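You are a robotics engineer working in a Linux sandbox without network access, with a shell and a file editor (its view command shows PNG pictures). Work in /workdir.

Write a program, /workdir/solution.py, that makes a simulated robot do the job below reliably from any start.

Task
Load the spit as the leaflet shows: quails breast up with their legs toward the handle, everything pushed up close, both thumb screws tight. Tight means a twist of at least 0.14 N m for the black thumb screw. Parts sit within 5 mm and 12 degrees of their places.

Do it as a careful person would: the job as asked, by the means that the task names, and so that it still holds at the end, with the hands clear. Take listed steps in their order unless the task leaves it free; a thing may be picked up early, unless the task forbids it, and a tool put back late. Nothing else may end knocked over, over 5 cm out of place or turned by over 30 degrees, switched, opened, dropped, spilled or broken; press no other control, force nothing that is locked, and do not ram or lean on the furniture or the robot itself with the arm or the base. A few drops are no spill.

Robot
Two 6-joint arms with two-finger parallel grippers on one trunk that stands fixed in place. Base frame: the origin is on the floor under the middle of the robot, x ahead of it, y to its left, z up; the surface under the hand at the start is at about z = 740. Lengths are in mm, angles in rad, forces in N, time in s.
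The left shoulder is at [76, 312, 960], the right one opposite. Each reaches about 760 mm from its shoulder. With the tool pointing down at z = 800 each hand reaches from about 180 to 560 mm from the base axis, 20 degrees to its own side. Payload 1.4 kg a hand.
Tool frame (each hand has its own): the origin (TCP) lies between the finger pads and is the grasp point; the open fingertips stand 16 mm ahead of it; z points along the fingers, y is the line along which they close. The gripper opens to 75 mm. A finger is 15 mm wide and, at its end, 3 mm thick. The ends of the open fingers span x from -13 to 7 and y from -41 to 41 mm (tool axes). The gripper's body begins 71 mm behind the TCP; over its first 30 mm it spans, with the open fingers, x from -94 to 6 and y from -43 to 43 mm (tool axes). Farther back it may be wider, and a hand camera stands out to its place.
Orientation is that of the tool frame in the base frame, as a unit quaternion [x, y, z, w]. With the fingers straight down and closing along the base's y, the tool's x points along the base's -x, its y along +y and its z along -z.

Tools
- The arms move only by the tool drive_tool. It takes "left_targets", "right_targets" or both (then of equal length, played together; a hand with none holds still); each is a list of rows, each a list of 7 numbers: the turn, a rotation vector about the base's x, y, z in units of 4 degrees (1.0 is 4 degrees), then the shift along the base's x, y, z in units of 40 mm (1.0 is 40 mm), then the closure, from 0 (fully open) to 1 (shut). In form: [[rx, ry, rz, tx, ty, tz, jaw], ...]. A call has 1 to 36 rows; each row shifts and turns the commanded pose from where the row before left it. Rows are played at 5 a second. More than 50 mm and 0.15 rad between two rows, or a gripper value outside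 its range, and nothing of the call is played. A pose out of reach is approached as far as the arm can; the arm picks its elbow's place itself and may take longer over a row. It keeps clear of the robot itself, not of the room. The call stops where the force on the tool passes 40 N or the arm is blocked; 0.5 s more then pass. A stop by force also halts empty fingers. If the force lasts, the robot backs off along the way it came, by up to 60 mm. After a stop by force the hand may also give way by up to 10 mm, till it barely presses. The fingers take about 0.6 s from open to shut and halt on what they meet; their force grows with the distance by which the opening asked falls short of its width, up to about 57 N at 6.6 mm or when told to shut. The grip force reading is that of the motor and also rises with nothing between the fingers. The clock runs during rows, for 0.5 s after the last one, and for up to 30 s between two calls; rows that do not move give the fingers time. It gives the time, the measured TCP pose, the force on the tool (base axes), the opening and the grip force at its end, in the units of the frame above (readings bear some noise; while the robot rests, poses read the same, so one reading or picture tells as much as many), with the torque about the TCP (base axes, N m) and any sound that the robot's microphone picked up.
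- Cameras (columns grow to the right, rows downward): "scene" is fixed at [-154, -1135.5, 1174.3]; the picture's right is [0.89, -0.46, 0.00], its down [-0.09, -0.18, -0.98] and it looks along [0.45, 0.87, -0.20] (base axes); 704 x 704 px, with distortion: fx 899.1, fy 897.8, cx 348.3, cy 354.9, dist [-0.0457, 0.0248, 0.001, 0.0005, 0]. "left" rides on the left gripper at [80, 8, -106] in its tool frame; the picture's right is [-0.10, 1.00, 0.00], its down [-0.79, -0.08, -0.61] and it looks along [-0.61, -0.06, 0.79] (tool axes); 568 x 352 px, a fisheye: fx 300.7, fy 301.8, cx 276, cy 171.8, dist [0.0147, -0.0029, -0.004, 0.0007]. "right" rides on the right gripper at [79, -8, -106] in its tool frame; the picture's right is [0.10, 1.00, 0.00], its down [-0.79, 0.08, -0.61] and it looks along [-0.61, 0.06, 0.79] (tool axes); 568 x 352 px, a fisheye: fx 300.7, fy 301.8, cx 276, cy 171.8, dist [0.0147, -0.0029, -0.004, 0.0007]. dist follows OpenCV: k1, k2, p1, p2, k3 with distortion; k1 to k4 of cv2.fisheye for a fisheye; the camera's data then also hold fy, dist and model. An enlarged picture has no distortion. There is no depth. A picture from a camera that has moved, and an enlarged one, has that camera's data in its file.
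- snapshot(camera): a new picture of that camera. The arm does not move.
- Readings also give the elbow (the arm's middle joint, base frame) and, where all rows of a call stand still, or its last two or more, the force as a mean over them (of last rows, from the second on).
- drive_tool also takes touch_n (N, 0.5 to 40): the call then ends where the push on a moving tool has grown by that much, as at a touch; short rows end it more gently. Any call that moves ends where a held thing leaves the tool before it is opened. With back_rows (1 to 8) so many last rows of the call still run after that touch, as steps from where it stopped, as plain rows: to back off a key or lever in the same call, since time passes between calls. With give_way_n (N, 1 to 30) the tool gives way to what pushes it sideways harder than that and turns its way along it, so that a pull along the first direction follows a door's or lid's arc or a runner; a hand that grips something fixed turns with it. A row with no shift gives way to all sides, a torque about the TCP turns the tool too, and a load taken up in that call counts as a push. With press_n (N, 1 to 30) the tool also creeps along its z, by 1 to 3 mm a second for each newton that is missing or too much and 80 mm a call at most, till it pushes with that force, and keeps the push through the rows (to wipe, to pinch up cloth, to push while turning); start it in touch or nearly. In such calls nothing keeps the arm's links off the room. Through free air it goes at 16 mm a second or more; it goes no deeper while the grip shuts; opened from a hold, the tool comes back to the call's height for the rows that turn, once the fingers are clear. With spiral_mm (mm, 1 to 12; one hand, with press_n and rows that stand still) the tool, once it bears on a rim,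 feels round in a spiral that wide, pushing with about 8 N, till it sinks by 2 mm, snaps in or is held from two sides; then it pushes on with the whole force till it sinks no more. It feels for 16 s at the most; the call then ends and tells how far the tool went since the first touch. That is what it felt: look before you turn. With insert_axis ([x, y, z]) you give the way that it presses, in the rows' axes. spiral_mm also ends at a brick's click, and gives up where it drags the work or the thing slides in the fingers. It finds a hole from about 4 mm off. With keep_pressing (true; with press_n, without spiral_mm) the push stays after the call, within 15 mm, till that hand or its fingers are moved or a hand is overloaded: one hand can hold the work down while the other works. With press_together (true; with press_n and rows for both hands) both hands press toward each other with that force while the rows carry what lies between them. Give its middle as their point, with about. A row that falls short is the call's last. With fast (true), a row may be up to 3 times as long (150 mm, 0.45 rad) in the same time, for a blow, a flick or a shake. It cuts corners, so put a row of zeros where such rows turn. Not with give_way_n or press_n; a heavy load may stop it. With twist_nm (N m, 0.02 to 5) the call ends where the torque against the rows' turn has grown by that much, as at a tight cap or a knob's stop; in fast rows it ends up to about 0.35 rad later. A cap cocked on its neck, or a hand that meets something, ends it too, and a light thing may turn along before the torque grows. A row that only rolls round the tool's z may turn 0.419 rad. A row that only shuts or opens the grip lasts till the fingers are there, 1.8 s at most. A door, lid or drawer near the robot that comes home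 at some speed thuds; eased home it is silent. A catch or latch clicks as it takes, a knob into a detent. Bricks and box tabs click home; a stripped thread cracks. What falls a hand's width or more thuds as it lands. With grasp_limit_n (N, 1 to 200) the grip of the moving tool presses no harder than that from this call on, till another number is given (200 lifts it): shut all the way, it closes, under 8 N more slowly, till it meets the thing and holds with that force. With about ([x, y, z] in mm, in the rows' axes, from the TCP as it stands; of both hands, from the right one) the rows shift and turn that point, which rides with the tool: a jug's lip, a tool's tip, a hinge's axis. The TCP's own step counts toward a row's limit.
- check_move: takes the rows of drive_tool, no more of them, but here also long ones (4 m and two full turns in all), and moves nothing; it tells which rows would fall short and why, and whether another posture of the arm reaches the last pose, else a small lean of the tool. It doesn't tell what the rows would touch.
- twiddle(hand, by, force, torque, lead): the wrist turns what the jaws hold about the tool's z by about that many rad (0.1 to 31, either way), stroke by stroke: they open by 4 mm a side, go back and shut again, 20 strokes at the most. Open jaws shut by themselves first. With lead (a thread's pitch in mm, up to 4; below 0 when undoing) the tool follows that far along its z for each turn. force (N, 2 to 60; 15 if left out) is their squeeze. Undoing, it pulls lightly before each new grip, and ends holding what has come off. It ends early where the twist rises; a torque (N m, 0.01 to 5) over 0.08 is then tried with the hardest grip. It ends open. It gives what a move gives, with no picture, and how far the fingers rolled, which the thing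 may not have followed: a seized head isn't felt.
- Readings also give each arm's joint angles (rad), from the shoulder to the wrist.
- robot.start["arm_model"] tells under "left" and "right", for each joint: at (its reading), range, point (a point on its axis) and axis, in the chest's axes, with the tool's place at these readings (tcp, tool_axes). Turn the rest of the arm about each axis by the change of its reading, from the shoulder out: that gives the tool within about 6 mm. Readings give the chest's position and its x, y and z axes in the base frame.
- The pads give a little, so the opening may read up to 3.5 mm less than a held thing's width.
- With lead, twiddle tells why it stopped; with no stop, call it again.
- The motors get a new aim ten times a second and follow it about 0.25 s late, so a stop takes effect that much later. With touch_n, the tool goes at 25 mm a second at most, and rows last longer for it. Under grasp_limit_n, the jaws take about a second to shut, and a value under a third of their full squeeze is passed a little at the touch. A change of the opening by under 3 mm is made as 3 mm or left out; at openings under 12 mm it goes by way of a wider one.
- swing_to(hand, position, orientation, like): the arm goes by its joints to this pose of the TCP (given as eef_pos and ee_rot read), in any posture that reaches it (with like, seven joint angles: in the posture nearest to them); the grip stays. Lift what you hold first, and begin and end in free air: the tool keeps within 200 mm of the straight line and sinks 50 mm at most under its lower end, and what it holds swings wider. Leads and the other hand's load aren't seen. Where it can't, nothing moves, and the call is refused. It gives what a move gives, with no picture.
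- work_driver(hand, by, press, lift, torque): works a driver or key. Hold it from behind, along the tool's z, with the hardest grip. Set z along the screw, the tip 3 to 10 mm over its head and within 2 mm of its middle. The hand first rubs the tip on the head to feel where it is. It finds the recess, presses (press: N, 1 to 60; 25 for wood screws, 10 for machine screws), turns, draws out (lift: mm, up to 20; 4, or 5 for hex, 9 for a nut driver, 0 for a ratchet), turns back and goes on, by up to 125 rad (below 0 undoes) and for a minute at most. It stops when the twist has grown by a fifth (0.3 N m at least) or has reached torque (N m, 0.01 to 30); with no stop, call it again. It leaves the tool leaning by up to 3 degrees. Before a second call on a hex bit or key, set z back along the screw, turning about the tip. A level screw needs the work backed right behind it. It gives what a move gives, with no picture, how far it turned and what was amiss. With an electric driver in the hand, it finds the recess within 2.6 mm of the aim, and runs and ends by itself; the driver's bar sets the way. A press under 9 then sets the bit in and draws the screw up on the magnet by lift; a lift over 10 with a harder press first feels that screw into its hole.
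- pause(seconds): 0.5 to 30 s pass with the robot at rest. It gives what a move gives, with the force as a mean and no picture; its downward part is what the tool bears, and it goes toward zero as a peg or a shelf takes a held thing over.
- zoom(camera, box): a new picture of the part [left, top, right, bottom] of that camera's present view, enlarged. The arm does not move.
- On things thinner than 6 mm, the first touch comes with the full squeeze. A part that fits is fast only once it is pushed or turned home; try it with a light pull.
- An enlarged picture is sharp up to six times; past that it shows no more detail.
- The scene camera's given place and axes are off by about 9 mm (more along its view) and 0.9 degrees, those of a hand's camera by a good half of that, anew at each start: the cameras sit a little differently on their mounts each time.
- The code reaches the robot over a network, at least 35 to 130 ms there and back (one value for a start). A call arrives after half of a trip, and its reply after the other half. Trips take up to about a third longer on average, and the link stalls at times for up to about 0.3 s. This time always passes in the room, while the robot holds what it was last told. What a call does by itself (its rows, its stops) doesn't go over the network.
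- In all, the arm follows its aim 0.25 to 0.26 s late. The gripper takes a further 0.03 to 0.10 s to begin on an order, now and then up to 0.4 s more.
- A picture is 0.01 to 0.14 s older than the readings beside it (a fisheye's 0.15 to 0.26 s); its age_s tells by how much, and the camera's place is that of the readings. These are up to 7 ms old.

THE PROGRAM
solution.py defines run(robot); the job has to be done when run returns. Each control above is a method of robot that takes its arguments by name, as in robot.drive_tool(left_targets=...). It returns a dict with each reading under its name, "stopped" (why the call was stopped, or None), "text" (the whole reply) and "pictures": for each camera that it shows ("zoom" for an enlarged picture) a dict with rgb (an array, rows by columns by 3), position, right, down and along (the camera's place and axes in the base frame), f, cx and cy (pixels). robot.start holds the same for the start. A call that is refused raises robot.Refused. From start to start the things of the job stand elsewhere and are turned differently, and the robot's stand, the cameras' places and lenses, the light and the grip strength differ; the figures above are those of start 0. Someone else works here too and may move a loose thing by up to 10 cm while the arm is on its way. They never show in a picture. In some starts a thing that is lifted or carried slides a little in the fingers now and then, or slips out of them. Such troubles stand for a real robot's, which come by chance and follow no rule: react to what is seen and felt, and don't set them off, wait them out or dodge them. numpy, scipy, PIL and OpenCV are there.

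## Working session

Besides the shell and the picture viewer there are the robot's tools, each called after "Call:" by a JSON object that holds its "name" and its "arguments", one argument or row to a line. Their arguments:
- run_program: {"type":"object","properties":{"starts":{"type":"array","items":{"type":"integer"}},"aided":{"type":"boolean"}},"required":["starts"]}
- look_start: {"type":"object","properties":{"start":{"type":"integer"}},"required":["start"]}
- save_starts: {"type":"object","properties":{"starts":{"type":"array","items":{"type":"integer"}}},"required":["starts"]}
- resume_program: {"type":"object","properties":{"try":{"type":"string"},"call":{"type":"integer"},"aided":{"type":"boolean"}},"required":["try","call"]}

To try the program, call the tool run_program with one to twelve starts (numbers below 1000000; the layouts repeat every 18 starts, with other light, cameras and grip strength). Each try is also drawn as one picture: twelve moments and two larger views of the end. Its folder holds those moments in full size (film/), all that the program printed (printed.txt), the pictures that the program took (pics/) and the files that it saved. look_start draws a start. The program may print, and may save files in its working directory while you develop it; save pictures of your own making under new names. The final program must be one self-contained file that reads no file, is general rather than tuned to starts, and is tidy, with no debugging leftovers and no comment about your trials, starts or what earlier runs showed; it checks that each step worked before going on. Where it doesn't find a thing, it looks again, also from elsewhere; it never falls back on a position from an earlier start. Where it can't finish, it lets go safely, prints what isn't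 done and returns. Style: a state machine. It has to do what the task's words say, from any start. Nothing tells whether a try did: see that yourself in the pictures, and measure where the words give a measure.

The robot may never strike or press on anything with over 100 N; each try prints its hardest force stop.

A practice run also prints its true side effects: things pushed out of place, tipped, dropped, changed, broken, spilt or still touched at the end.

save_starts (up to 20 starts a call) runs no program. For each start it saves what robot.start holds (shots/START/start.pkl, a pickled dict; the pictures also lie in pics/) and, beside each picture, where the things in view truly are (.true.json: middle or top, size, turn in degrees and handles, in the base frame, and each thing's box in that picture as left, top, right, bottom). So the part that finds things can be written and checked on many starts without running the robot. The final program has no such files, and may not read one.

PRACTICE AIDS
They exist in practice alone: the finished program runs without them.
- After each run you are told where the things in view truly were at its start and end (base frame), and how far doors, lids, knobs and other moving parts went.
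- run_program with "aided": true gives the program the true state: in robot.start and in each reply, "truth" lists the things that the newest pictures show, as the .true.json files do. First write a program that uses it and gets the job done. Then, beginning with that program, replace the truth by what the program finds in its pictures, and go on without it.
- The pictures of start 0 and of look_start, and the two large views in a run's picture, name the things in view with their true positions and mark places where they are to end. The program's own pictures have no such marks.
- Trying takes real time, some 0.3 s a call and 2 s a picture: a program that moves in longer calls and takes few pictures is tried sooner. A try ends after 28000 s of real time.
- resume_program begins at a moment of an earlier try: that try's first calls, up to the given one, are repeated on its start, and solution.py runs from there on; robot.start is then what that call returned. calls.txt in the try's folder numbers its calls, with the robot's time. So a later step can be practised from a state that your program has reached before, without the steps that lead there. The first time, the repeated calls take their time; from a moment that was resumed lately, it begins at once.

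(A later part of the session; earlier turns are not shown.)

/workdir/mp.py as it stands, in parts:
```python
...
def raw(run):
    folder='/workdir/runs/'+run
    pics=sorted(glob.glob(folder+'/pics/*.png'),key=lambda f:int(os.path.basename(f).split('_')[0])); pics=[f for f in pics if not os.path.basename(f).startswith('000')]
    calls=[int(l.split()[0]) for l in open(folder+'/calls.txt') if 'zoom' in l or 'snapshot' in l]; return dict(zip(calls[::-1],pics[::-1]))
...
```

View /workdir/runs/056_start100/film.png

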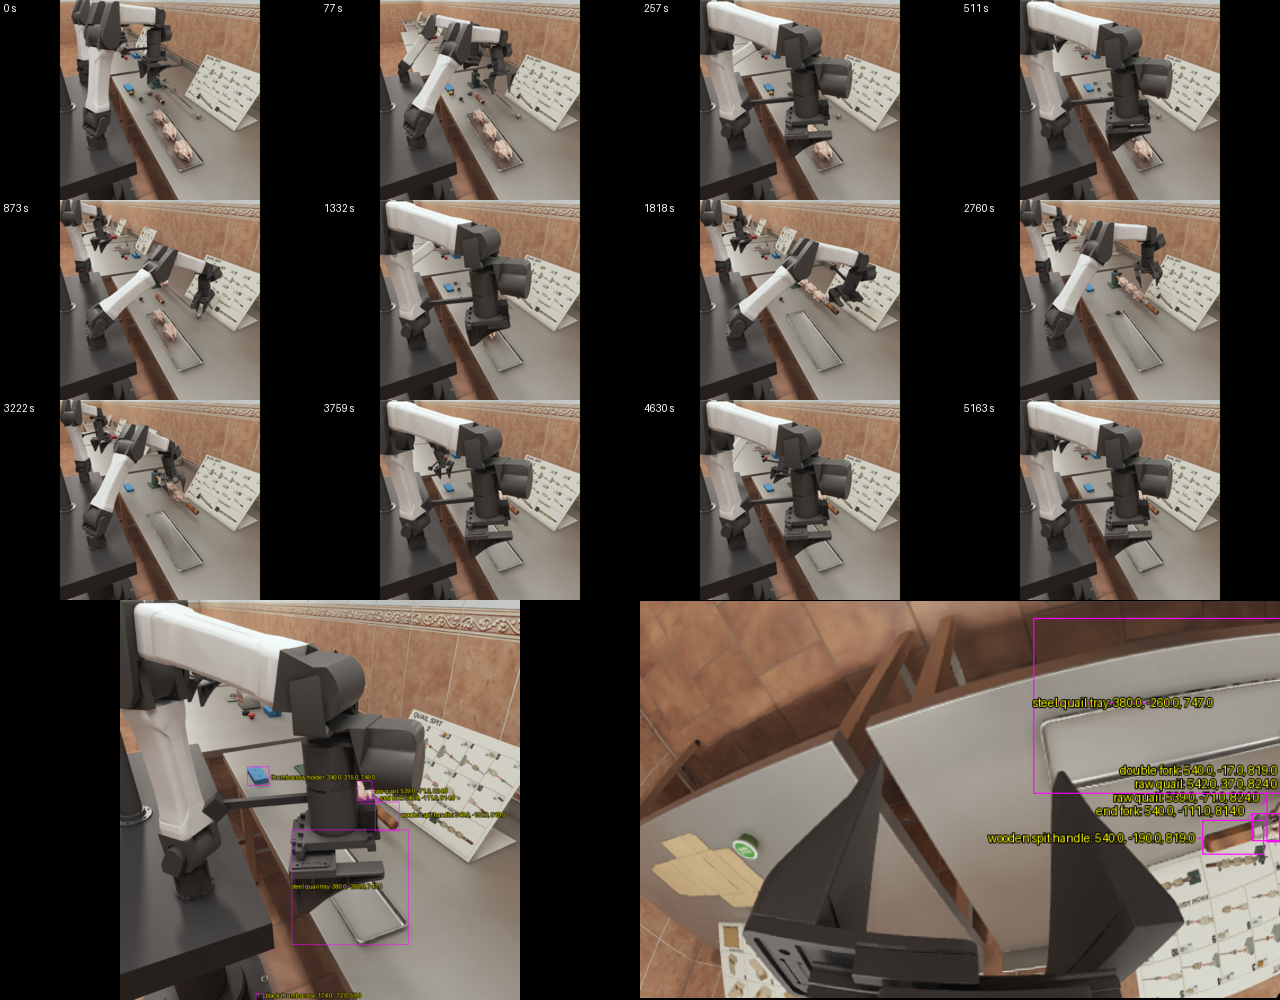

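```bash
cd /workdir; ls runs/056_start100 runs/056_start100/film; ls runs/056_start100/pics | wc -l; ls runs/056_start100/pics | tail -3; head -c 1500 runs/056_start100/calls.txt; cat TQ; cat mp.py; cat exp_common.py
```

```text
runs/056_start100:
calls.txt
film
film.png
pics
printed.txt
solution.py

runs/056_start100/film:
00_0s.png
01_77s.png
02_257s.png
03_511s.png
04_873s.png
05_1332s.png
06_1818s.png
07_2760s.png
08_3222s.png
09_3759s.png
10_4630s.png
11_5163s.png
1620
990_zoom.png
997_zoom.json
997_zoom.png
1 0.8 s swing_to
2 1.5 s swing_to
3 2.6 s pause
4 2.6 s snapshot
5 3.7 s pause
6 3.7 s snapshot
7 9.1 s drive_tool
8 10.1 s pause
9 10.2 s snapshot
10 11.2 s pause
11 11.3 s snapshot
12 15.2 s drive_tool
13 16.3 s pause
14 16.3 s snapshot
15 17.4 s pause
16 17.5 s snapshot
17 19.9 s drive_tool
18 20.9 s pause
19 21.0 s snapshot
20 22.0 s pause
21 22.1 s snapshot
22 24.7 s drive_tool
23 25.7 s pause
24 25.8 s snapshot
25 26.8 s pause
26 26.9 s snapshot
27 31.1 s drive_tool
28 32.2 s pause
29 32.2 s snapshot
30 33.3 s pause
31 33.5 s snapshot
32 35.7 s drive_tool
33 36.7 s pause
34 36.8 s snapshot
35 37.9 s pause
36 37.9 s snapshot
37 40.5 s drive_tool
38 41.5 s pause
39 41.6 s snapshot
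40 42.6 s pause
41 42.7 s snapshot
42 45.8 s drive_tool
43 46.9 s pause
44 46.9 s snapshot
45 48.0 s pause
46 48.0 s snapshot
47 50.8 s drive_tool
48 51.8 s pause
49 51.9 s snapshot
50 52.9 s pause
51 53.0 s snapshot
52 56.4 s drive_tool
53 57.4 s pause
54 57.5 s snapshot
55 58.5 s pause
56 58.8 s snapshot
57 61.2 s drive_tool
58 62.2 s pause
59 62.3 s snapshot
60 63.3 s pause
61 63.4 s snapshot
62 65.8 s drive_tool
63 66.8 s pause
64 66.8 s snapshot
65 67.9 s pause
66 68.0 s snapshot
67 71.5 s drive_tool
68 72.6 s pause
69 72.6 s snapshot
70 73.7 s pause
71 73.7 s snapshot
72 76.1 s drive_tool
73 77.2 s pause
74 77.2 s snapshot
75 78.2 s pause
76 78.3 s snapshot
77 82.1 s drive_tool
78 83.1 s pause
79 83.2 s snapshot
80 84.2 s pause
81 84.3 s snapshot
82 87.2 s drive_tool
83 88.3 s pause
84 88.#!/bin/bash
for d in /workdir/runs/$1_*; do n=$(grep -c " stroke " $d/log.txt 2>/dev/null); [ "$n" -gt 0 ] 2>/dev/null && { echo -n "${d##*/}: "; grep -E " stroke | swing " $d/log.txt | python3 -c "
import sys,re
o=[]
for l in sys.stdin:
    if ' swing ' in l: o.append('|'+l.split()[2][0]); continue
    b=re.findall(r'\[([^\]]*)\]',l); t=b[2].split(); st='torque grew' in l
    o.append('%.0f'%float(t[2])+('*' if st else '')+('(%.0f)'%-float(b[0].split()[2]) if st or float(t[2])>15 else ''))
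print(' '.join(o))"; }; done
import cv2,sys,glob,os,numpy as np
def raw(run):
    folder='/workdir/runs/'+run
    pics=sorted(glob.glob(folder+'/pics/*.png'),key=lambda f:int(os.path.basename(f).split('_')[0])); pics=[f for f in pics if not os.path.basename(f).startswith('000')]
    calls=[int(l.split()[0]) for l in open(folder+'/calls.txt') if 'zoom' in l or 'snapshot' in l]; return dict(zip(calls[::-1],pics[::-1]))
if __name__=='__main__':
    ims=[]; S=int(os.environ.get('S',450))
    for a in sys.argv[1:]:
        run,*calls=a.split(':'); m=raw(run)
        for c in calls:
            c=max(k for k in m if k<=int(c)); im=cv2.imread(m[c]); h,w=im.shape[:2]
            if w>1.2*h: im=im[:,(w-h)//2:(w+h)//2]
            t=cv2.resize(im,(S,S),interpolation=cv2.INTER_AREA); cv2.putText(t,f'{run[-3:]} {c}',(5,20),0,.6,(0,255,255),2); ims.append(t)
    n=min(len(ims),int(os.environ.get('N',4))); ims+=[ims[0]*0]*(-len(ims)%n)
    cv2.imwrite('/workdir/v/a.png',np.vstack([np.hstack(ims[i:i+n]) for i in range(0,len(ims),n)]))

import pickle,time,os,sys,glob,traceback
np.set_printoptions(precision=1,suppress=True,linewidth=220,formatter={'float_kind':lambda x:'%.1f'%x})
def flat(p,yaw): return pose(turn([0,0,yaw]),p)
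def show(T): return '%s x%s z%s'%(T[:3,3],np.round(T[:3,0]*57.3,1),np.round(T[:3,2]*57.3,1))
def dif(A,B):
    d=difference(A,B); return 'r%s d%s'%(d[:3]*57.3,d[3:])
def overlay(v,items=()):
    im=v.rgb[...,::-1].copy()
    for shape,T in items:
        for a in edges_in_view(shape,T,v)[1]: cv2.circle(im,tuple(int(x) for x in a*8),8,(0,0,255),-1,cv2.LINE_AA,3)
    return im
def pic(name,v,items=()): cv2.imwrite(name+'.png',overlay(v,items))
def montage(ims,n=3,size=400,name='m.png'):
    m=[cv2.resize(cv2.imread(i) if isinstance(i,str) else i if isinstance(i,np.ndarray) else i.rgb[...,::-1],(size,size)) for i in ims]; m+=[m[0]*0]*(-len(m)%n)
    cv2.imwrite(name,np.vstack([np.hstack(m[i:i+n]) for i in range(0,len(m),n)]))
SPENT=collections.defaultdict(lambda:np.zeros(3)); LOG=[]; ROBOT=[None]
def log(*a):
    r=ROBOT[0]
    with open('log.txt','a') as f: print('%4d'%(r.calls if r else 0),*a,file=f)
class Proxy:
    def __init__(s,r,calls=0): s.r=r; s.calls=calls; s.start=r.start; s.Refused=r.Refused; s.last=s.read=r.start; s.truth=r.start.get('truth',[]); ROBOT[0]=s
    def __getattr__(s,n):
        f=getattr(s.r,n)
        def g(**k):
            s.calls+=1; t0=time.time(); before=s.last.get('time',0); s.last=f(**k); SPENT[n]+=np.array([1,time.time()-t0,s.last.get('time',before)-before])
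            if 'left_width' in s.last: s.read=s.last
            if s.last.get('truth'): s.truth=s.last['truth']
            odd={a:b for a,b in s.last.items() if (a=='stopped' and b) or 'reach' in a or 'sound' in a or 'hear' in a}
            if odd: log('!!',n,str(odd)[:250])
            return s.last
        return g
def save(path,obj):
    class P(pickle.Pickler):
        def persistent_id(s,o):
            if isinstance(o,Proxy): return 'robot'
            if isinstance(o,type) and globals().get(o.__name__) is o: return o.__name__
            if isinstance(o,Shape):
                for k,v in globals().items():
                    if v is o: return k
    with open(path,'wb') as f: P(f,2).dump(obj)
def load_state(path,robot=None):
    class U(pickle.Unpickler):
        def persistent_load(s,p): return robot if p=='robot' else globals()[p]
    return U(open(path,'rb')).load()
def key_of(r): return '%.1f_%d'%(r['time'],round(sum(r['left_joint angles'])*1e3+sum(r['right_joint angles'])*1e3))
def checkpoint(robot,name,state):
    r=robot.last if 'left_joint angles' in robot.last else robot.pause(seconds=.5)
    save('/workdir/state/%s.pkl'%key_of(r),(robot.calls,state)); log('CHECK',name,'call',robot.calls,'t',r['time'])
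def restore(robot):
    p=Proxy(robot)
    if robot.start['time']<1: return p,None
    path='/workdir/state/%s.pkl'%key_of(robot.start)
    if not os.path.exists(path):
        path=min(glob.glob('/workdir/state/*.pkl'),key=lambda f:abs(float(os.path.basename(f).split('_')[0])-robot.start['time'])+.1*abs(int(f[:-4].split('_')[1])-int(key_of(robot.start).split('_')[1]))); print('nearest',path,key_of(robot.start))
    p.calls,state=load_state(path,p); return p,state
TRUE_NAME={'bearing':'bearing','end fork':'end fork','double fork':'double','quail':'raw quail','handle':'handle','screw':'black'}
EEF={0:(248.3,483.6),1:(290.1,418.7),2:(265.7,457.6),3:(290.6,410.6),4:(247.5,479.0),5:(289.2,425.9),6:(303.5,134.8),7:(273.7,456.1),8:(298.5,155.8),9:(308.0,303.0),10:(272.8,440.9),11:(282.5,424.5),12:(270.3,446.4),13:(259.7,461.7),14:(293.0,410.8),15:(295.4,159.8),16:(275.2,447.1),17:(279.7,427.4)}
def which_start(robot): return next((k for k,p in EEF.items() if norm(np.subtract(robot.start['left_eef_pos'][:2],p))<.3),-1)
def true_of(name,P):
    c=[t for t in ROBOT[0].truth if TRUE_NAME.get(name,name) in t['name']]
    return min(c,key=lambda t:norm(np.array(t['centre'])-P)) if c else None
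def true_near(name,P):
    c=[t for t in ROBOT[0].truth if TRUE_NAME.get(name,name) in t['name']] if ROBOT[0] else []
    if not c: return ''
    t=min(c,key=lambda t:norm(np.array(t['centre'])-P)); return 'TRUE %s y%d t%d'%([int(x) for x in t['centre']],t['yaw'],t['tilt'])
def spy():
    G=globals()
    def wrap(owner,name,after):
        f=owner[name] if isinstance(owner,dict) else getattr(owner,name)
        def g(*a,**k):
            t0=time.time(); r=f(*a,**k); after(r,time.time()-t0,*a,**k); return r
        owner.__setitem__(name,g) if isinstance(owner,dict) else setattr(owner,name,g)
    def located(r,dt,name,guesses,shifts,views,spread):
        T,f=r; who=sys._getframe(2).f_code.co_name
        if who in('locate_lying','slipped','locate_across'): who=sys._getframe(3).f_code.co_name
        if who not in('fit_at_spot','take_stock') or (len(guesses)<9 and f>.35 and len(views)<4): log(' ',who,name,'%.2f'%f,T[:3,3],'y%.1f'%np.degrees(np.arctan2(T[1,0],T[0,0])),dif(inverse(guesses[len(guesses)//2*(who=='fit_at_spot')])@T,np.eye(4)),true_near(name,T[:3,3]))
        if len(views)>3: return
        if who in('<genexpr>','seen_miss'): who='miss%d%s'%(views[0].call%10,name[0])
        thin=[copy.copy(v) for v in views]
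        for v in thin: v.rgb=None; v.blind=np.packbits(v.blind)
        if hasattr(views[0],'call') and (who!='fit_at_spot' or len(guesses)<9): save('f%04d_%s_%s.pkl'%(ROBOT[0].calls,who,name[:2]),dict(name=name,guesses=guesses,shifts=shifts.astype(np.float32),views=thin,spread=spread,T=T,f=f,truth=true_near(name,T[:3,3])))
        if who=='fit_at_spot' and (len(guesses)>9 or f<.4): return
        cv2.imwrite('f%04d_%s.jpg'%(ROBOT[0].calls,who),np.hstack([cv2.resize(overlay(v,[(kind_of(name).shape,T)]),(400,400)) for v in views[:3]]))
    wrap(G,'locate',located)
    def searched(r,dt,shape,guesses,shifts,views,*a,**k):
        if shape in(COLLAR,ROD_END):
            log('  gauge fit %.2f'%r[1]); cv2.imwrite('f%04d_gauge.jpg'%ROBOT[0].calls,np.hstack([cv2.resize(overlay(v,[(shape,r[0])]),(400,400)) for v in views[:3]]))
    wrap(G,'search',searched)
    wrap(G,'wrong_way_round',lambda r,dt,*a:log('  wrong way',r))
    wrap(G,'bore_fits',lambda r,dt,*a:log('  socket',np.array(r).ravel()*100))
    wrap(G,'is_black',lambda r,dt,T,vs:log('  not black',T[:3,3],true_near('screw',T[:3,3])) if not r and len(vs)<4 else 0)
    wrap(Arm,'_view',lambda v,dt,*a:setattr(v,'call',ROBOT[0].calls))
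    wrap(Arm,'slide',lambda r,dt,arm,start,d,dist,limit,*a,**k:log('  slide',arm.name,'%.1f/%.1f'%(r,dist),dif(arm.tool,shifted(start,r*d)),arm.width))
    wrap(Arm,'settle',lambda r,dt,arm,goal,tol=1,*a,**k:log('  settle miss %.1f'%r,dif(arm.tool,goal),sys._getframe(2).f_code.co_name) if r>1.5*tol else 0)
    wrap(Loader,'rod_error',lambda r,dt,*a:log('  rod_error',r))
    wrap(Loader,'sight',lambda r,dt,j,arm:log('  sight',show(j.on_rod(arm.held_pose)),'roll %.0f'%(57.3*j.roll(arm.held_pose))))
    wrap(Loader,'best_reach',lambda r,dt,j,thing,o,s,goal,*a:log('  best_reach',r[0].name,show(r[1].T),'from %.0f to %.0f goal %.0f'%(s,r[2],goal),'%.1fs'%dt))
    wrap(G,'plan_transfer',lambda r,dt,*a:log('  transfer',r[0].arm.name,'c%.1f'%r[0].cost,show(r[0].grip.T),'to',show(r[1]),'%.1fs'%dt))
    wrap(Hands,'take',lambda r,dt,j,arm,thing,o,**k:log('  took',arm.name,thing.name,arm.width,show(o.T)))
    wrap(G,'best_mount',lambda r,dt,*a:log('  best_mount %.1f'%r[0],a[1].name,a[1].place) if sys._getframe(2).f_code.co_name in('fetch','clear') else 0)
    wrap(Finder,'identify',lambda r,dt,j,spot,names,vs,o:log('  identify',len(vs),spot[:2],len(names),'%.2f'%r[0],r[1].name,show(r[1].T),true_near(r[1].name,r[1].place)) if r[0]>.4 or len(vs)==3 else 0)
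    wrap(Finder,'measure_rod',lambda r,dt,j:log('  rod',show(j.rod.T),j.length))
    wrap(Loader,'measure_on_rod',lambda r,dt,j,ts,*a:[log('  on rod',t.name,show(j.on_rod(t.T)),'roll %.0f'%(57.3*j.roll(t.T)),true_near(t.name,t.place)) for t in ts])
    wrap(Screwer,'measure_screw',lambda r,dt,j,t,f:log('  sunk %.1f'%r,show(t.T),show(f.T),true_near('screw',t.place)))
    wrap(Screwer,'best_swing',lambda r,dt,*a:log('  swing',r[0].name,show(r[1].T),r[2:],'%.1fs'%dt))
    wrap(Screwer,'best_azimuth',lambda r,dt,*a:log('  azimuth',r) if sys._getframe(2).f_code.co_name=='hover' else 0)
    wrap(Screwer,'seen_miss',lambda r,dt,j,arm,f:log('  MISS',r,'tip',apply(arm.held_pose,SCREW_REACH*EX),'lines',*[unit(f.place+21*EZ-(a.tool@a.mount)[:3,3])*57.3 for a in (arm,arm.partner)],arm.width,true_near('screw',arm.held_pose[:3,3])))
    wrap(Hands,'drag',lambda r,dt,j,arm,t,tool,sh:log('  dragged',t.name,arm.name,show(tool),sh,t.place))
    follow=Arm.follow
    def followed(arm,path,*a,**k):
        b=arm.tool; before=arm.motors; follow(arm,path,*a,**k)
        with open('lag.txt','a') as f: print(ROBOT[0].calls,arm.side,int(k.get('load') is not None or bool(a) or bool(arm.stopped)),int(arm.held is not None),len(path),*('%.4f'%x for x in np.r_[before,arm.motors,arm.aim,arm.way,path[-1],arm.q,arm.strain]),sys._getframe(1).f_code.co_name,sys._getframe(2).f_code.co_name,file=f)
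        if 'twist_nm' in k: log('  stroke',dif(arm.tool,b),np.array(ROBOT[0].read[arm.name+'_torque'])*100,arm.width,arm.stopped)
    Arm.follow=followed
    let_go=Hands.let_go
    def letting(j,arm,spare):
        t=arm.held; up=t.name=='quail' and j.rod and j.on_spit(arm.held_pose)
        log('  let_go',t.name,show(j.on_rod(arm.held_pose)))
        if up and ROBOT[0].truth: ROBOT[0].snapshot(camera=arm.name); log('    before',true_near(t.name,arm.held_pose[:3,3]),'rod',j.rod.place,j.slot(j.station(arm.held_pose))[:3,3])
        let_go(j,arm,spare)
        if up and ROBOT[0].truth: ROBOT[0].snapshot(camera=arm.name); log('    after',true_near(t.name,t.place))
    Hands.let_go=letting
    trouble=Trouble.__init__
    def troubled(e,*a):
        trouble(e,*a); log('TROUBLE',type(e).__name__,*a,[f.name for f in traceback.extract_stack()[-9:-1] if f.name not in('g','enter','run')])
    Trouble.__init__=troubled
View.__setstate__=lambda s,d:s.__dict__.update({k:v for k,v in d.items() if k not in('_slopes','maps')})
```

```bash
cd /workdir && cat > sheet.py <<'E'
import sys,os,cv2,numpy as np
from mp import raw
run,a,b=sys.argv[1],int(sys.argv[2]),int(sys.argv[3]); S=int(os.environ.get('S',160)); N=int(os.environ.get('N',12))
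m=raw(run); ims=[]
for c in sorted(m):
    if a<=c<=b and 'zoom' in m[c]:
        t=cv2.resize(cv2.imread(m[c]),(S,S),interpolation=cv2.INTER_AREA); cv2.putText(t,str(c),(3,14),0,.45,(0,255,255),1); ims.append(t)
print(len(ims)); ims+=[ims[0]*0]*(-len(ims)%N)
cv2.imwrite('/workdir/v/a.png',np.vstack([np.hstack(ims[i:i+N]) for i in range(0,len(ims),N)]))
E
timeout 200 python sheet.py 056_start100 0 1450
```

```text
193
```

View /workdir/v/a.png

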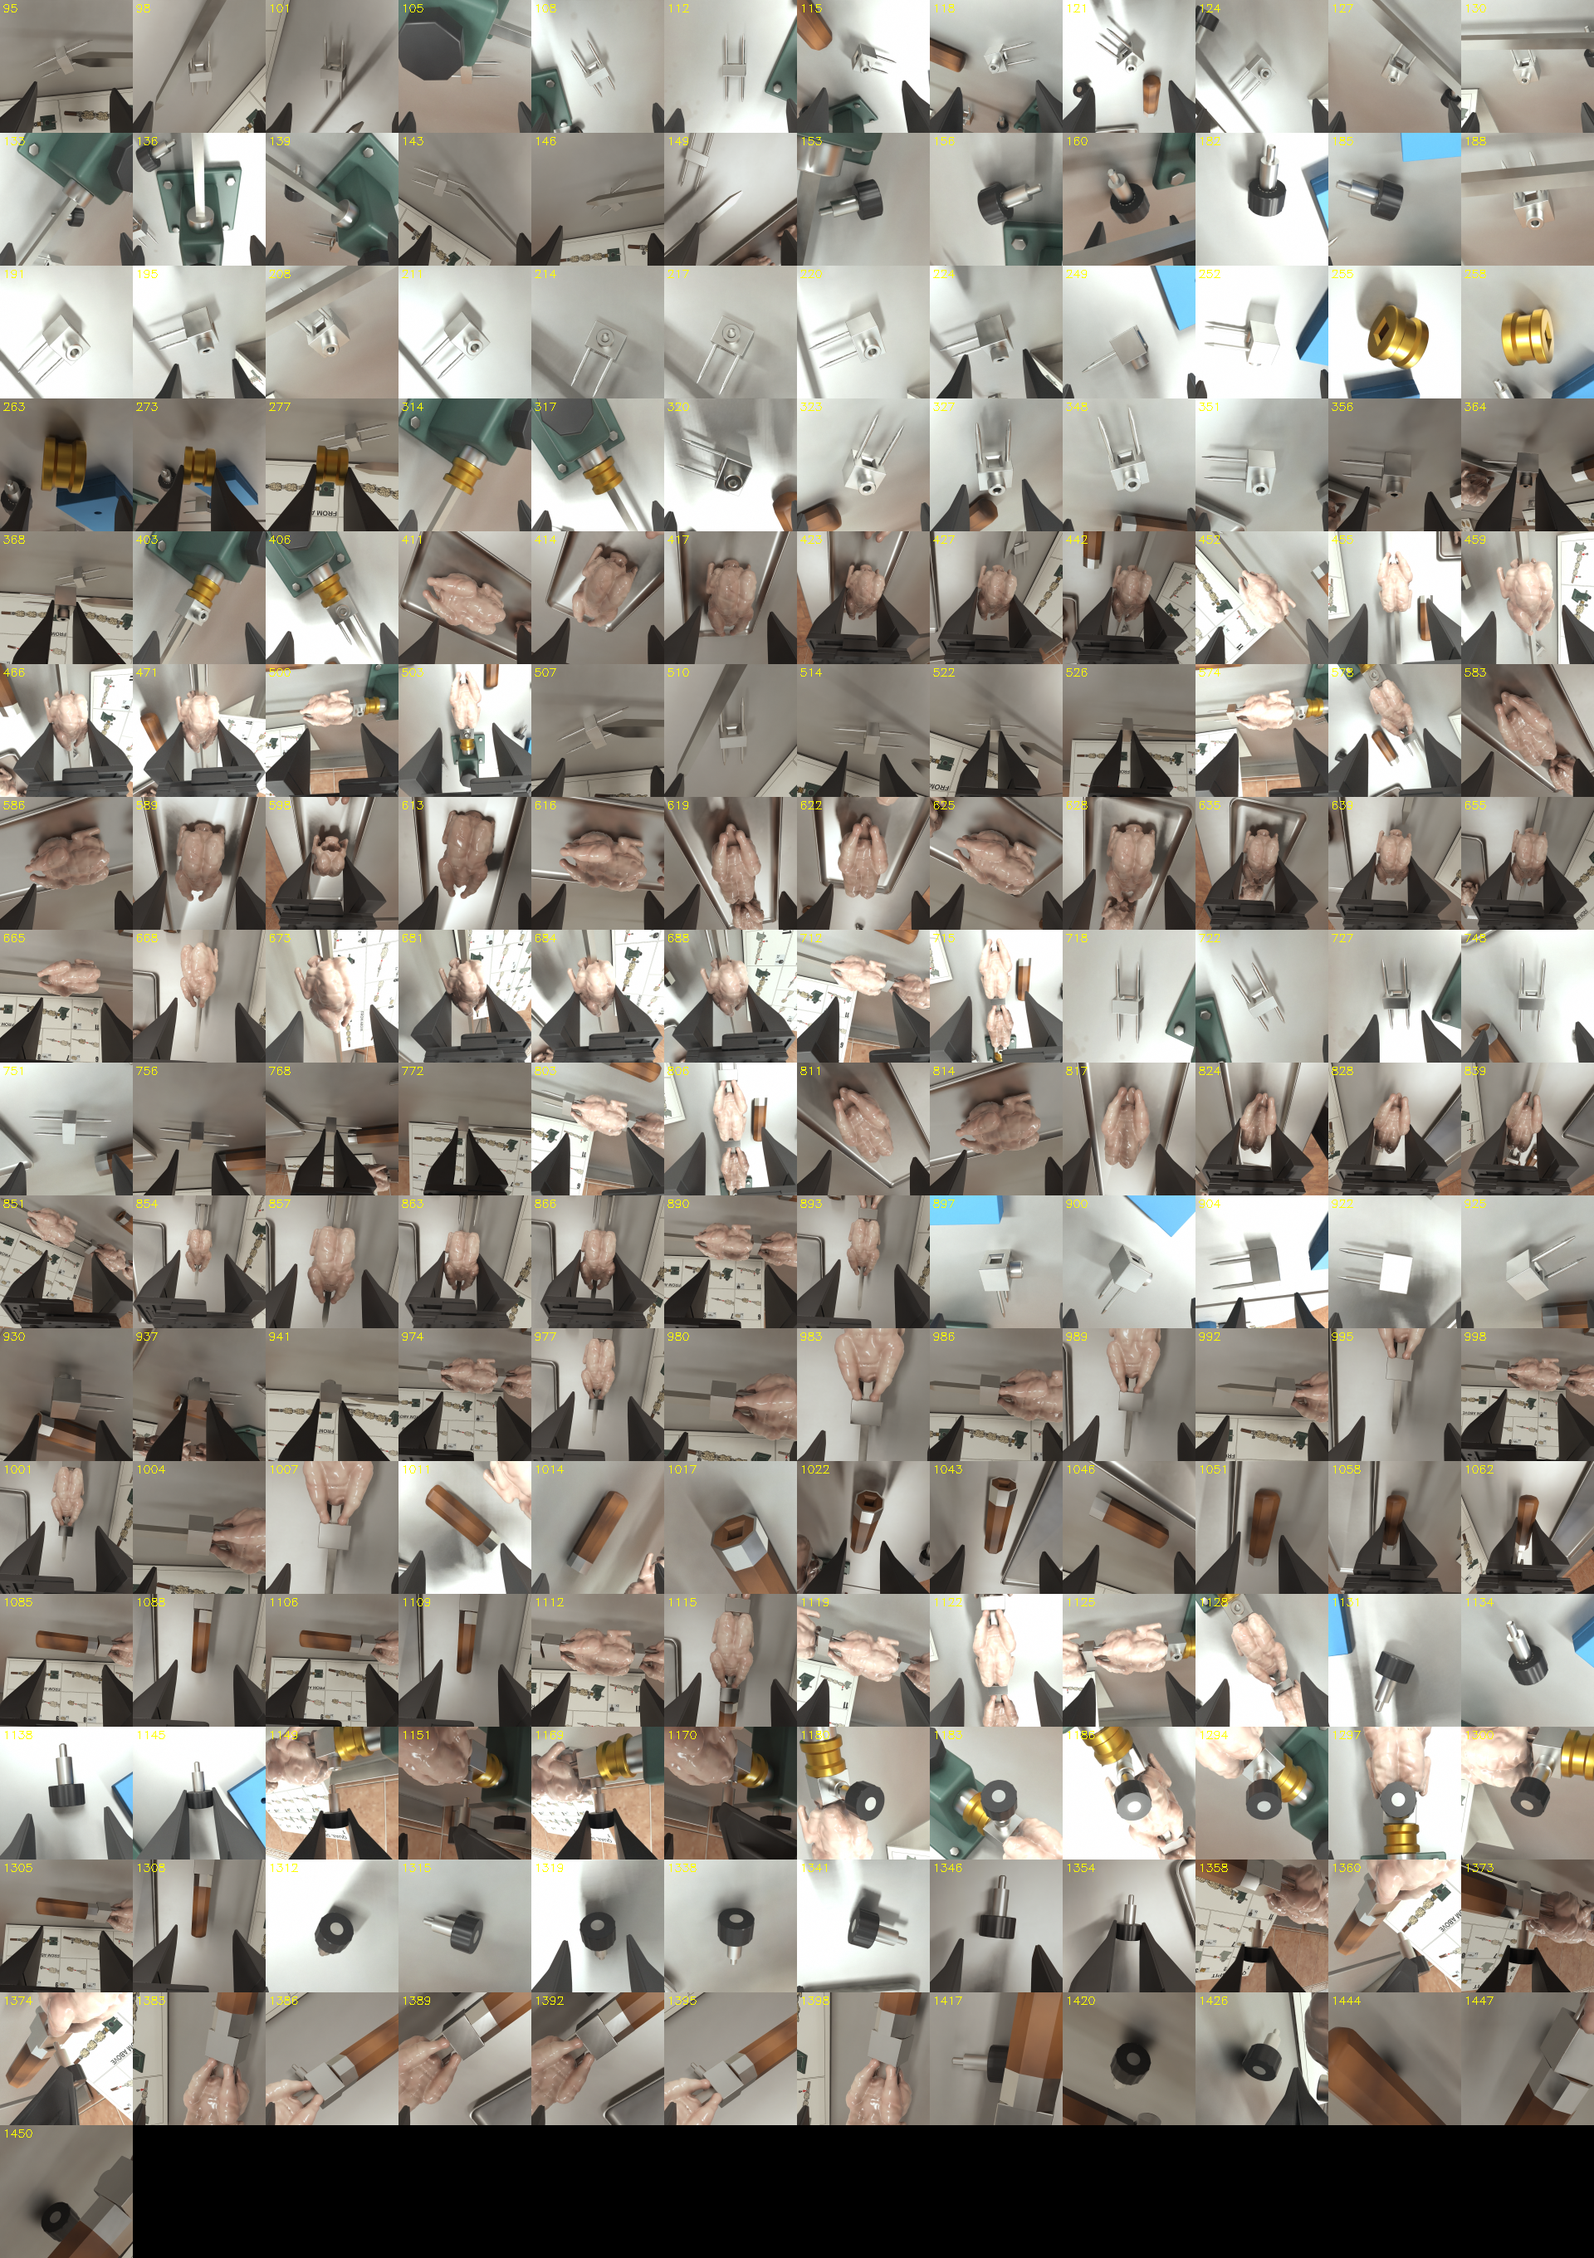

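```bash
cd /workdir && S=400 timeout 100 python mp.py 056_start100:224:249:252:897:900:904:923:926:930:937:941:983; cat src/e_fit.py; cat dev.py; cat runs/056_start100/pics/997_zoom.json; grep -n "END_FORK =" -A4 src/d_shapes.py; sed -n 1,75p src/b_robot.py
```

```text
# ---------------------------------------------------------------------------
# Fitting shapes to the edges in pictures
# ---------------------------------------------------------------------------
def sample(image, pixels):
    flat = np.asarray(pixels, np.float32).reshape(-1, pixels.shape[-2], 2)
    return cv2.remap(image, flat, None, cv2.INTER_LINEAR, borderMode=cv2.BORDER_REPLICATE).reshape(
        pixels.shape[:-1] + image.shape[2:])


def edges_in_view(shape, T, view):
    """The visible edge points: places, pixels and the edges' normals in the picture."""
    points, tangents = shape.outline(apply(inverse(T), view.eye))
    points = apply(T, points)
    pixels = view.project(points)
    along = view.project(points + 0.5 * tangents @ T[:3, :3].T) - pixels
    keep = view.shows(pixels, 4) & (norm(along) > 0.12 * view.scale(T[:3, 3]))
    for thing in view.screens:
        keep[keep] = ~thing.hides(points[keep], view.eye)
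    return points[keep], pixels[keep], unit(along[keep])[:, ::-1] * [1, -1]


def edge_offsets(view, pixels, normals, span):
    """For each pixel, how far along its normal the likeliest edge lies, and how clear that edge is."""
    blur = max(0.9, span / 7)
    steps = np.arange(-np.ceil(span / blur * 1.5), np.ceil(span / blur * 1.5) + 1) * blur / 1.5
    slopes = sample(view.slopes(blur), pixels[:, None] + steps[:, None] * normals[:, None]).reshape(
        len(pixels), len(steps), 2, 3)
    across = norm(np.einsum("nskc,nk->nsc", slopes, normals))
    aslant = norm(np.einsum("nskc,nk->nsc", slopes, normals[:, ::-1] * [1, -1]))
    strength = np.maximum(across - 1.5 * aslant, 0)
    before, here, after = across[:, :-2], across[:, 1:-1], across[:, 2:]
    clear = (strength ** 2 / (strength ** 2 + FAINT_EDGE ** 2))[:, 1:-1] * ((here > before) & (here >= after))
    best = (clear * (strength[:, 1:-1] + 1e-6) ** 0.25 * np.exp(-(steps[1:-1] / span) ** 2 * 1.5)).argmax(1)
    before, here, after, clear = (a[np.arange(len(best)), best] for a in (before, here, after, clear))
    finer = np.clip((after - before) / np.maximum(4 * here - 2 * before - 2 * after, 1e-9), -0.5, 0.5)
    return steps[best + 1] + finer * blur / 1.5, clear


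FAINT_EDGE = 0.012


def fit(shape, T, views, spread, spans=(3, 2.5, 1.8, 1.2, 0.8), view_slack=0.9):
    """Pose near T at which the shape's edges match the views, and the share of its edges that were found.

    spread is how far the pose may stray: turns about and shifts along the shape's axes."""
    first = T
    shifts = np.zeros((len(views), 2))
    found = 0.0
    for span in spans:
        size = 6 + shifts.size
        weights = np.r_[np.asarray(spread, float) ** -2, np.full(shifts.size, view_slack ** -2)]
        matrix = np.diag(weights)
        slope = -weights * np.r_[difference(inverse(first) @ T, np.eye(4)), shifts.ravel()]
        lines = []
        for i, view in enumerate(views):
            points, pixels, normals = edges_in_view(shape, T, view)
            if len(points) < 8:
                continue
            scale = view.scale(T[:3, 3])
            offsets, clear = edge_offsets(view, pixels + shifts[i] * scale, normals, max(span * scale, 2.0))
            moved = np.stack([((view.project(points + axis) - pixels) * normals).sum(1) for axis in T[:3, :3].T], 1)
            rows = np.zeros((len(points), size))
            rows[:, :3], rows[:, 3:6] = np.cross(apply(inverse(T), points), moved) / scale, moved / scale
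            rows[:, 6 + 2 * i:8 + 2 * i] = normals
            lines.append(np.c_[rows, offsets / scale, clear, np.full(len(points), max(0.35 * span, 0.8 / scale))])
        if not lines:
            return T, 0.0
        lines = np.concatenate(lines)
        rows, offsets, clear, noise = lines[:, :size], *lines[:, size:].T
        step = np.zeros(size)
        for _ in range(4):
            agree = clear / (1 + ((offsets - rows @ step) / noise) ** 2) ** 2
            weighted = rows.T * agree / (3 * noise) ** 2
            step = np.linalg.solve(matrix + weighted @ rows, slope + weighted @ offsets)
        T = T @ pose(turn(step[:3]), step[3:6])
        shifts += step[6:].reshape(-1, 2)
        found = np.mean(clear * (np.abs(offsets - rows @ step) < 1.5 * noise))
    return T, found


@functools.lru_cache(maxsize=14)
def edge_maps(view, shrink):
    """For eight edge directions, how near each pixel of the shrunk picture is to such an edge, less the clutter."""
    blind = view.blind[::shrink, ::shrink]
    slopes = view.slopes(0.9 * shrink)[::shrink, ::shrink].reshape(*blind.shape, 2, 3)
    channel = (slopes ** 2).sum(2).argmax(2)
    slope = np.take_along_axis(slopes, channel[..., None, None], 3)[..., 0]
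    strength, angle = cv2.cartToPolar(slope[..., 0], slope[..., 1])
    pixels = np.stack(np.meshgrid(*map(np.arange, blind.shape[::-1])), -1)
    way = np.dstack([np.cos(angle), np.sin(angle)])
    crest = (strength >= sample(strength, pixels + way)) & (strength >= sample(strength, pixels - way))
    faint = max(FAINT_EDGE * 1.3, 3.5 * float(np.median(strength)))
    clear = (crest & ~blind) * strength ** 2 / (strength ** 2 + faint ** 2)
    maps = []
    for k in range(8):
        near = clear * cv2.pow(np.cos(angle - k * np.pi / 8), 14)
        near = cv2.GaussianBlur(cv2.dilate(near, np.ones((3, 3), np.uint8)), (0, 0), 0.8)
        maps.append(np.pad(100 * (near - 0.7 * cv2.blur(near, (31, 31))), 1).round().astype(np.int8))
    return np.array(maps)


def grid(reach, step=2.0):
    """Shifts that fill a box with the given half sizes."""
    axes = [np.arange(-(r // step), r // step + 1) * step for r in reach]
    return np.stack(np.meshgrid(*axes), -1).reshape(-1, 3)


def match(shape, T, shifts, views):
    """How well the shape's edges match the views at T, for each of the shifts."""
    total, weight = np.zeros(len(shifts)), 1e-9
    for view in views:
        _, pixels, normals = edges_in_view(shape, T, view)
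        if len(pixels) < 8:
            continue
        every = len(pixels) // 90 + 1
        shrink = max(1, int(view.scale(T[:3, 3]) / 1.2))
        maps = edge_maps(view, shrink)
        moves = np.rint((view.project(T[:3, 3] + shifts) - view.project(T[:3, 3])) / shrink).clip(-999, 999).astype(int)
        _, first, back = np.unique(moves @ [1, 2048], return_index=True, return_inverse=True)
        spots, moves = np.rint(pixels[::every] / shrink).astype(np.int32) + 1, moves[first].astype(np.int32)
        bins = np.rint(np.arctan2(normals[::every, 1], normals[::every, 0]) * 8 / np.pi).astype(int) % 8
        _, height, width = maps.shape
        rows = (spots[:, 1:] + moves[:, 1]).clip(0, height - 1) + (bins[:, None] * height).astype(np.int32)
        scores = maps.take(rows * width + (spots[:, :1] + moves[:, 0]).clip(0, width - 1))
        total += scores.sum(0, dtype=np.int32)[back] * (0.01 * len(pixels) / len(spots))
        weight += len(pixels)
    return total / weight


def search(shape, guesses, shifts, views, spread, best_of=3, **options):
    """The best fit among the guesses, each tried with all the shifts."""
    tried = []
    for T in guesses:
        scores = match(shape, T, shifts, views) - 0.001 * norm(shifts)
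        tried.append((scores.max(), shifted(T, shifts[scores.argmax()])))
    tried.sort(key=lambda entry: -entry[0])
    return max((fit(shape, T, views, spread, **options) for _, T in tried[:best_of]), key=lambda result: result[1])
import os; os.environ.setdefault('OMP_NUM_THREADS','1')
from lib import *
import pickle,mont,sys,time
np.set_printoptions(precision=1,suppress=True,linewidth=220)
def V(d):
    v=View.__new__(View); v.__dict__.update(d); v._slopes={}; v.maps={}; return v
def tri(eyes,rays):
    A=np.eye(3)-rays[:,:,None]*rays[:,None,:]
    p=np.linalg.solve(A.sum(0),(A@eyes[...,None]).sum(0))[:,0]
    return p,norm((A@(p-eyes)[...,None])[...,0])
def load(run): return pickle.load(open(f'/workdir/runs/{run}/out.pkl','rb'))
def ip(u): return tuple(int(round(x)) for x in u)
class Fake: pass
def arms_of(D):
    rb=Fake(); rb.start=D['start']; arms=[Arm(rb,'left',1),Arm(rb,'right',-1)]
    for a in arms: a.calibration=D['cal'][a.name]
    return arms
def draw(v,items,scale=1):
    im=cv2.resize(v.rgb[...,::-1],None,fx=scale,fy=scale,interpolation=cv2.INTER_CUBIC)
    for shape,T in items:
        p,u,n=edges_in_view(shape,T,v)
        for a in u: cv2.circle(im,ip((a+.5)*scale*8-4),8,(0,0,255),-1,cv2.LINE_AA,3)
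    return im
def flat(p,yaw): return pose(turn([0,0,yaw]),p)
def yawof(T): return np.degrees(np.arctan2(T[1,0],T[0,0]))
def fit_each(shape,T,vs,spread):
    """fit per view shifts by moving each camera sideways"""
    out=[]
    for v in vs:
        Ti,f=fit(shape,T,[v],[1e-3]*3+[6,6,6],spans=(6,6,4,2.5,1.5,1,.8),view_slack=.01)
        d=Ti[:3,3]-T[:3,3]; ray=unit(T[:3,3]-v.eye); out.append(((d-ray*(d@ray)),d@ray,f))
    return out
def edge_score(shape,T,vs):
    tot=0;n=0
    for v in vs:
        Ti,_=fit(shape,T,[v],[.01]*3+[2,2,2],spans=(1.5,.8,.6),view_slack=.01)
        p,u,nn=edges_in_view(shape,Ti,v); s=v.scale(T[:3,3]); o,c=edge_offsets(v,u,nn,1.0*s)
        tot+=(c*np.exp(-(o/s/.35)**2)).sum(); n+=len(o)
    return tot/n
def tune(make,p,sets,step=.5,rounds=2):
    p=dict(p); sc=lambda p:np.mean([edge_score(make(**p),T,vs) for T,vs in sets]); best=sc(p)
    for r in range(rounds):
        for k in p:
            for s in (step,-step):
                while True:
                    q=dict(p); q[k]+=s; v=sc(q)
                    if v<=best: break
                    p,best=q,v
        print(round(best,3),p,flush=True); step/=2
    return p

import glob
def fitcase(path):
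    D=load_state(path); folder=os.path.dirname(path)
    pics=sorted(glob.glob(folder+'/pics/*.png'),key=lambda f:int(os.path.basename(f).split('_')[0])); pics=[f for f in pics if not os.path.basename(f).startswith('000')]
    calls=[int(l.split()[0]) for l in open(folder+'/calls.txt') if 'zoom' in l or 'snapshot' in l]; m=dict(zip(calls[::-1],pics[::-1]))
    for v in D['views']:
        v.rgb=cv2.imread(m[v.call])[...,::-1].copy(); v.blind=np.unpackbits(v.blind)[:v.rgb.shape[0]*v.rgb.shape[1]].reshape(v.rgb.shape[:2])>0
    return D
def job_at(t):
    f=min(glob.glob('/workdir/state/*.pkl')+glob.glob('/workdir/old/state043/*.pkl'),key=lambda f:abs(float(os.path.basename(f).split('_')[0])-t)); return load_state(f)[1][0]
def jobs(run):
    out={}
    for l in open(f'/workdir/runs/{run}/log.txt'):
        if ' CHECK ' in l:
            w=l.split(); c=int(w[w.index('call')+1]); t=float(w[-1])
            for f in glob.glob('/workdir/state/%.1f_*.pkl'%t):
                k,(j,s)=load_state(f)
                if k==c: out[c]=(j,s)
    return out
{"position": [281.2, -60.3, 856.5], "right": [-0.5634, 0.8261, 0.0141], "down": [0.2738, 0.1705, 0.9465], "along": [0.7795, 0.5371, -0.3223], "f": 583.2, "cx": 241.8, "cy": 349.6, "age_s": 0.204}125:END_FORK = Shape([block((-11, -14, -11), (11, 14, 11)), upright(lathe([(11, 7), (21, 7)])),
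126-                  tine(11, 46, 10.5), tine(11, 46, -10.5)],
127-                 hole_rims(11, 7) + [(upright(lathe([(21, 3.25)], 10))[0], EZ)])
128-DOUBLE_FORK = Shape([block((-7, -14, -11), (7, 14, 11))] +
129-                    [tine(7 * way, 42 * way, y) for way in (1, -1) for y in (10.5, -10.5)], hole_rims(7, 7))

# ---------------------------------------------------------------------------
# Cameras
# ---------------------------------------------------------------------------
class View:
    """A picture with the calibrated pose of its camera."""

    def __init__(self, picture, T):
        self.rgb = picture["rgb"]
        self.T = T
        self.focal = np.array([picture["f"], picture.get("fy", picture["f"])], float)
        self.centre = np.array([picture["cx"], picture["cy"]], float)
        self.dist = picture["dist"] if picture.get("model") == "fisheye" else None
        self.size = np.array(self.rgb.shape[1::-1])
        self.blind = np.zeros(self.rgb.shape[:2], bool)
        self.screens = []

    @property
    def eye(self):
        return self.T[:3, 3]

    def scale(self, point):
        """Pixels to a millimetre at a point."""
        return self.focal[0] / norm(point - self.eye)

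    def slopes(self, blur):
        """Change of log brightness over one blur width: along columns and rows, for each colour."""
        return self._slopes(2 ** (round(2 * np.log2(blur)) / 2))

    @functools.lru_cache(maxsize=10)
    def _slopes(self, blur):
        smooth = cv2.GaussianBlur(np.log(self.rgb.astype(np.float32) + 25), (0, 0), blur)
        return np.concatenate([cv2.Sobel(smooth, -1, *way, ksize=1, scale=blur / 2) for way in ((1, 0), (0, 1))], 2)

    def _fisheye(self, angle):
        return 1 + sum(k * angle ** (2 * i + 2) for i, k in enumerate(self.dist))

    def project(self, points):
        local = (np.asarray(points, float) - self.eye) @ self.T[:3, :3]
        if self.dist is None:
            scale = 1 / np.maximum(local[..., 2], 1e-3)
        else:
            radius = np.maximum(norm(local[..., :2]), 1e-9)
            angle = np.minimum(np.arctan2(radius, local[..., 2]), 1.5)
            scale = angle * self._fisheye(angle) / radius
        return local[..., :2] * scale[..., None] * self.focal + self.centre

    def local_rays(self, pixels):
        xy = (np.asarray(pixels, float) - self.centre) / self.focal
        if self.dist is None:
            return unit(np.concatenate([xy, np.ones_like(xy[..., :1])], -1))
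        radius = angle = np.maximum(norm(xy), 1e-9)
        for _ in range(5):
            angle = radius / self._fisheye(angle)
        return np.concatenate([xy * (np.sin(angle) / radius)[..., None], np.cos(angle)[..., None]], -1)

    def cover(self, things, above=0.0, border=1.2):
        """Marks the part of the picture that things take up as blind, but for pieces that are not above a height."""
        mask = self.blind.astype(np.uint8)
        for thing in things:
            for corners in thing.shape.pieces:
                corners = apply(thing.T, corners)
                if ((corners - self.eye) @ self.T[:3, 2]).min() > 10 and corners[:, 2].max() > above:
                    hull = cv2.convexHull(np.clip(self.project(corners), -9000, 9000).astype(np.int32))
                    cv2.fillConvexPoly(mask, hull, 1)
                    cv2.polylines(mask, [hull], True, 1, 1 + int(2 * border * self.scale(thing.place)))
        self.blind = mask > 0

    def shows(self, pixels, border=2):
        """Which pixels lie in the picture and are not hidden by the hand."""
        inside = ((pixels >= border) & (pixels < self.size - 1 - border)).all(-1)
        index = np.where(inside[..., None], np.rint(pixels), 0).astype(int)
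        return inside & ~self.blind[index[..., 1], index[..., 0]]
```

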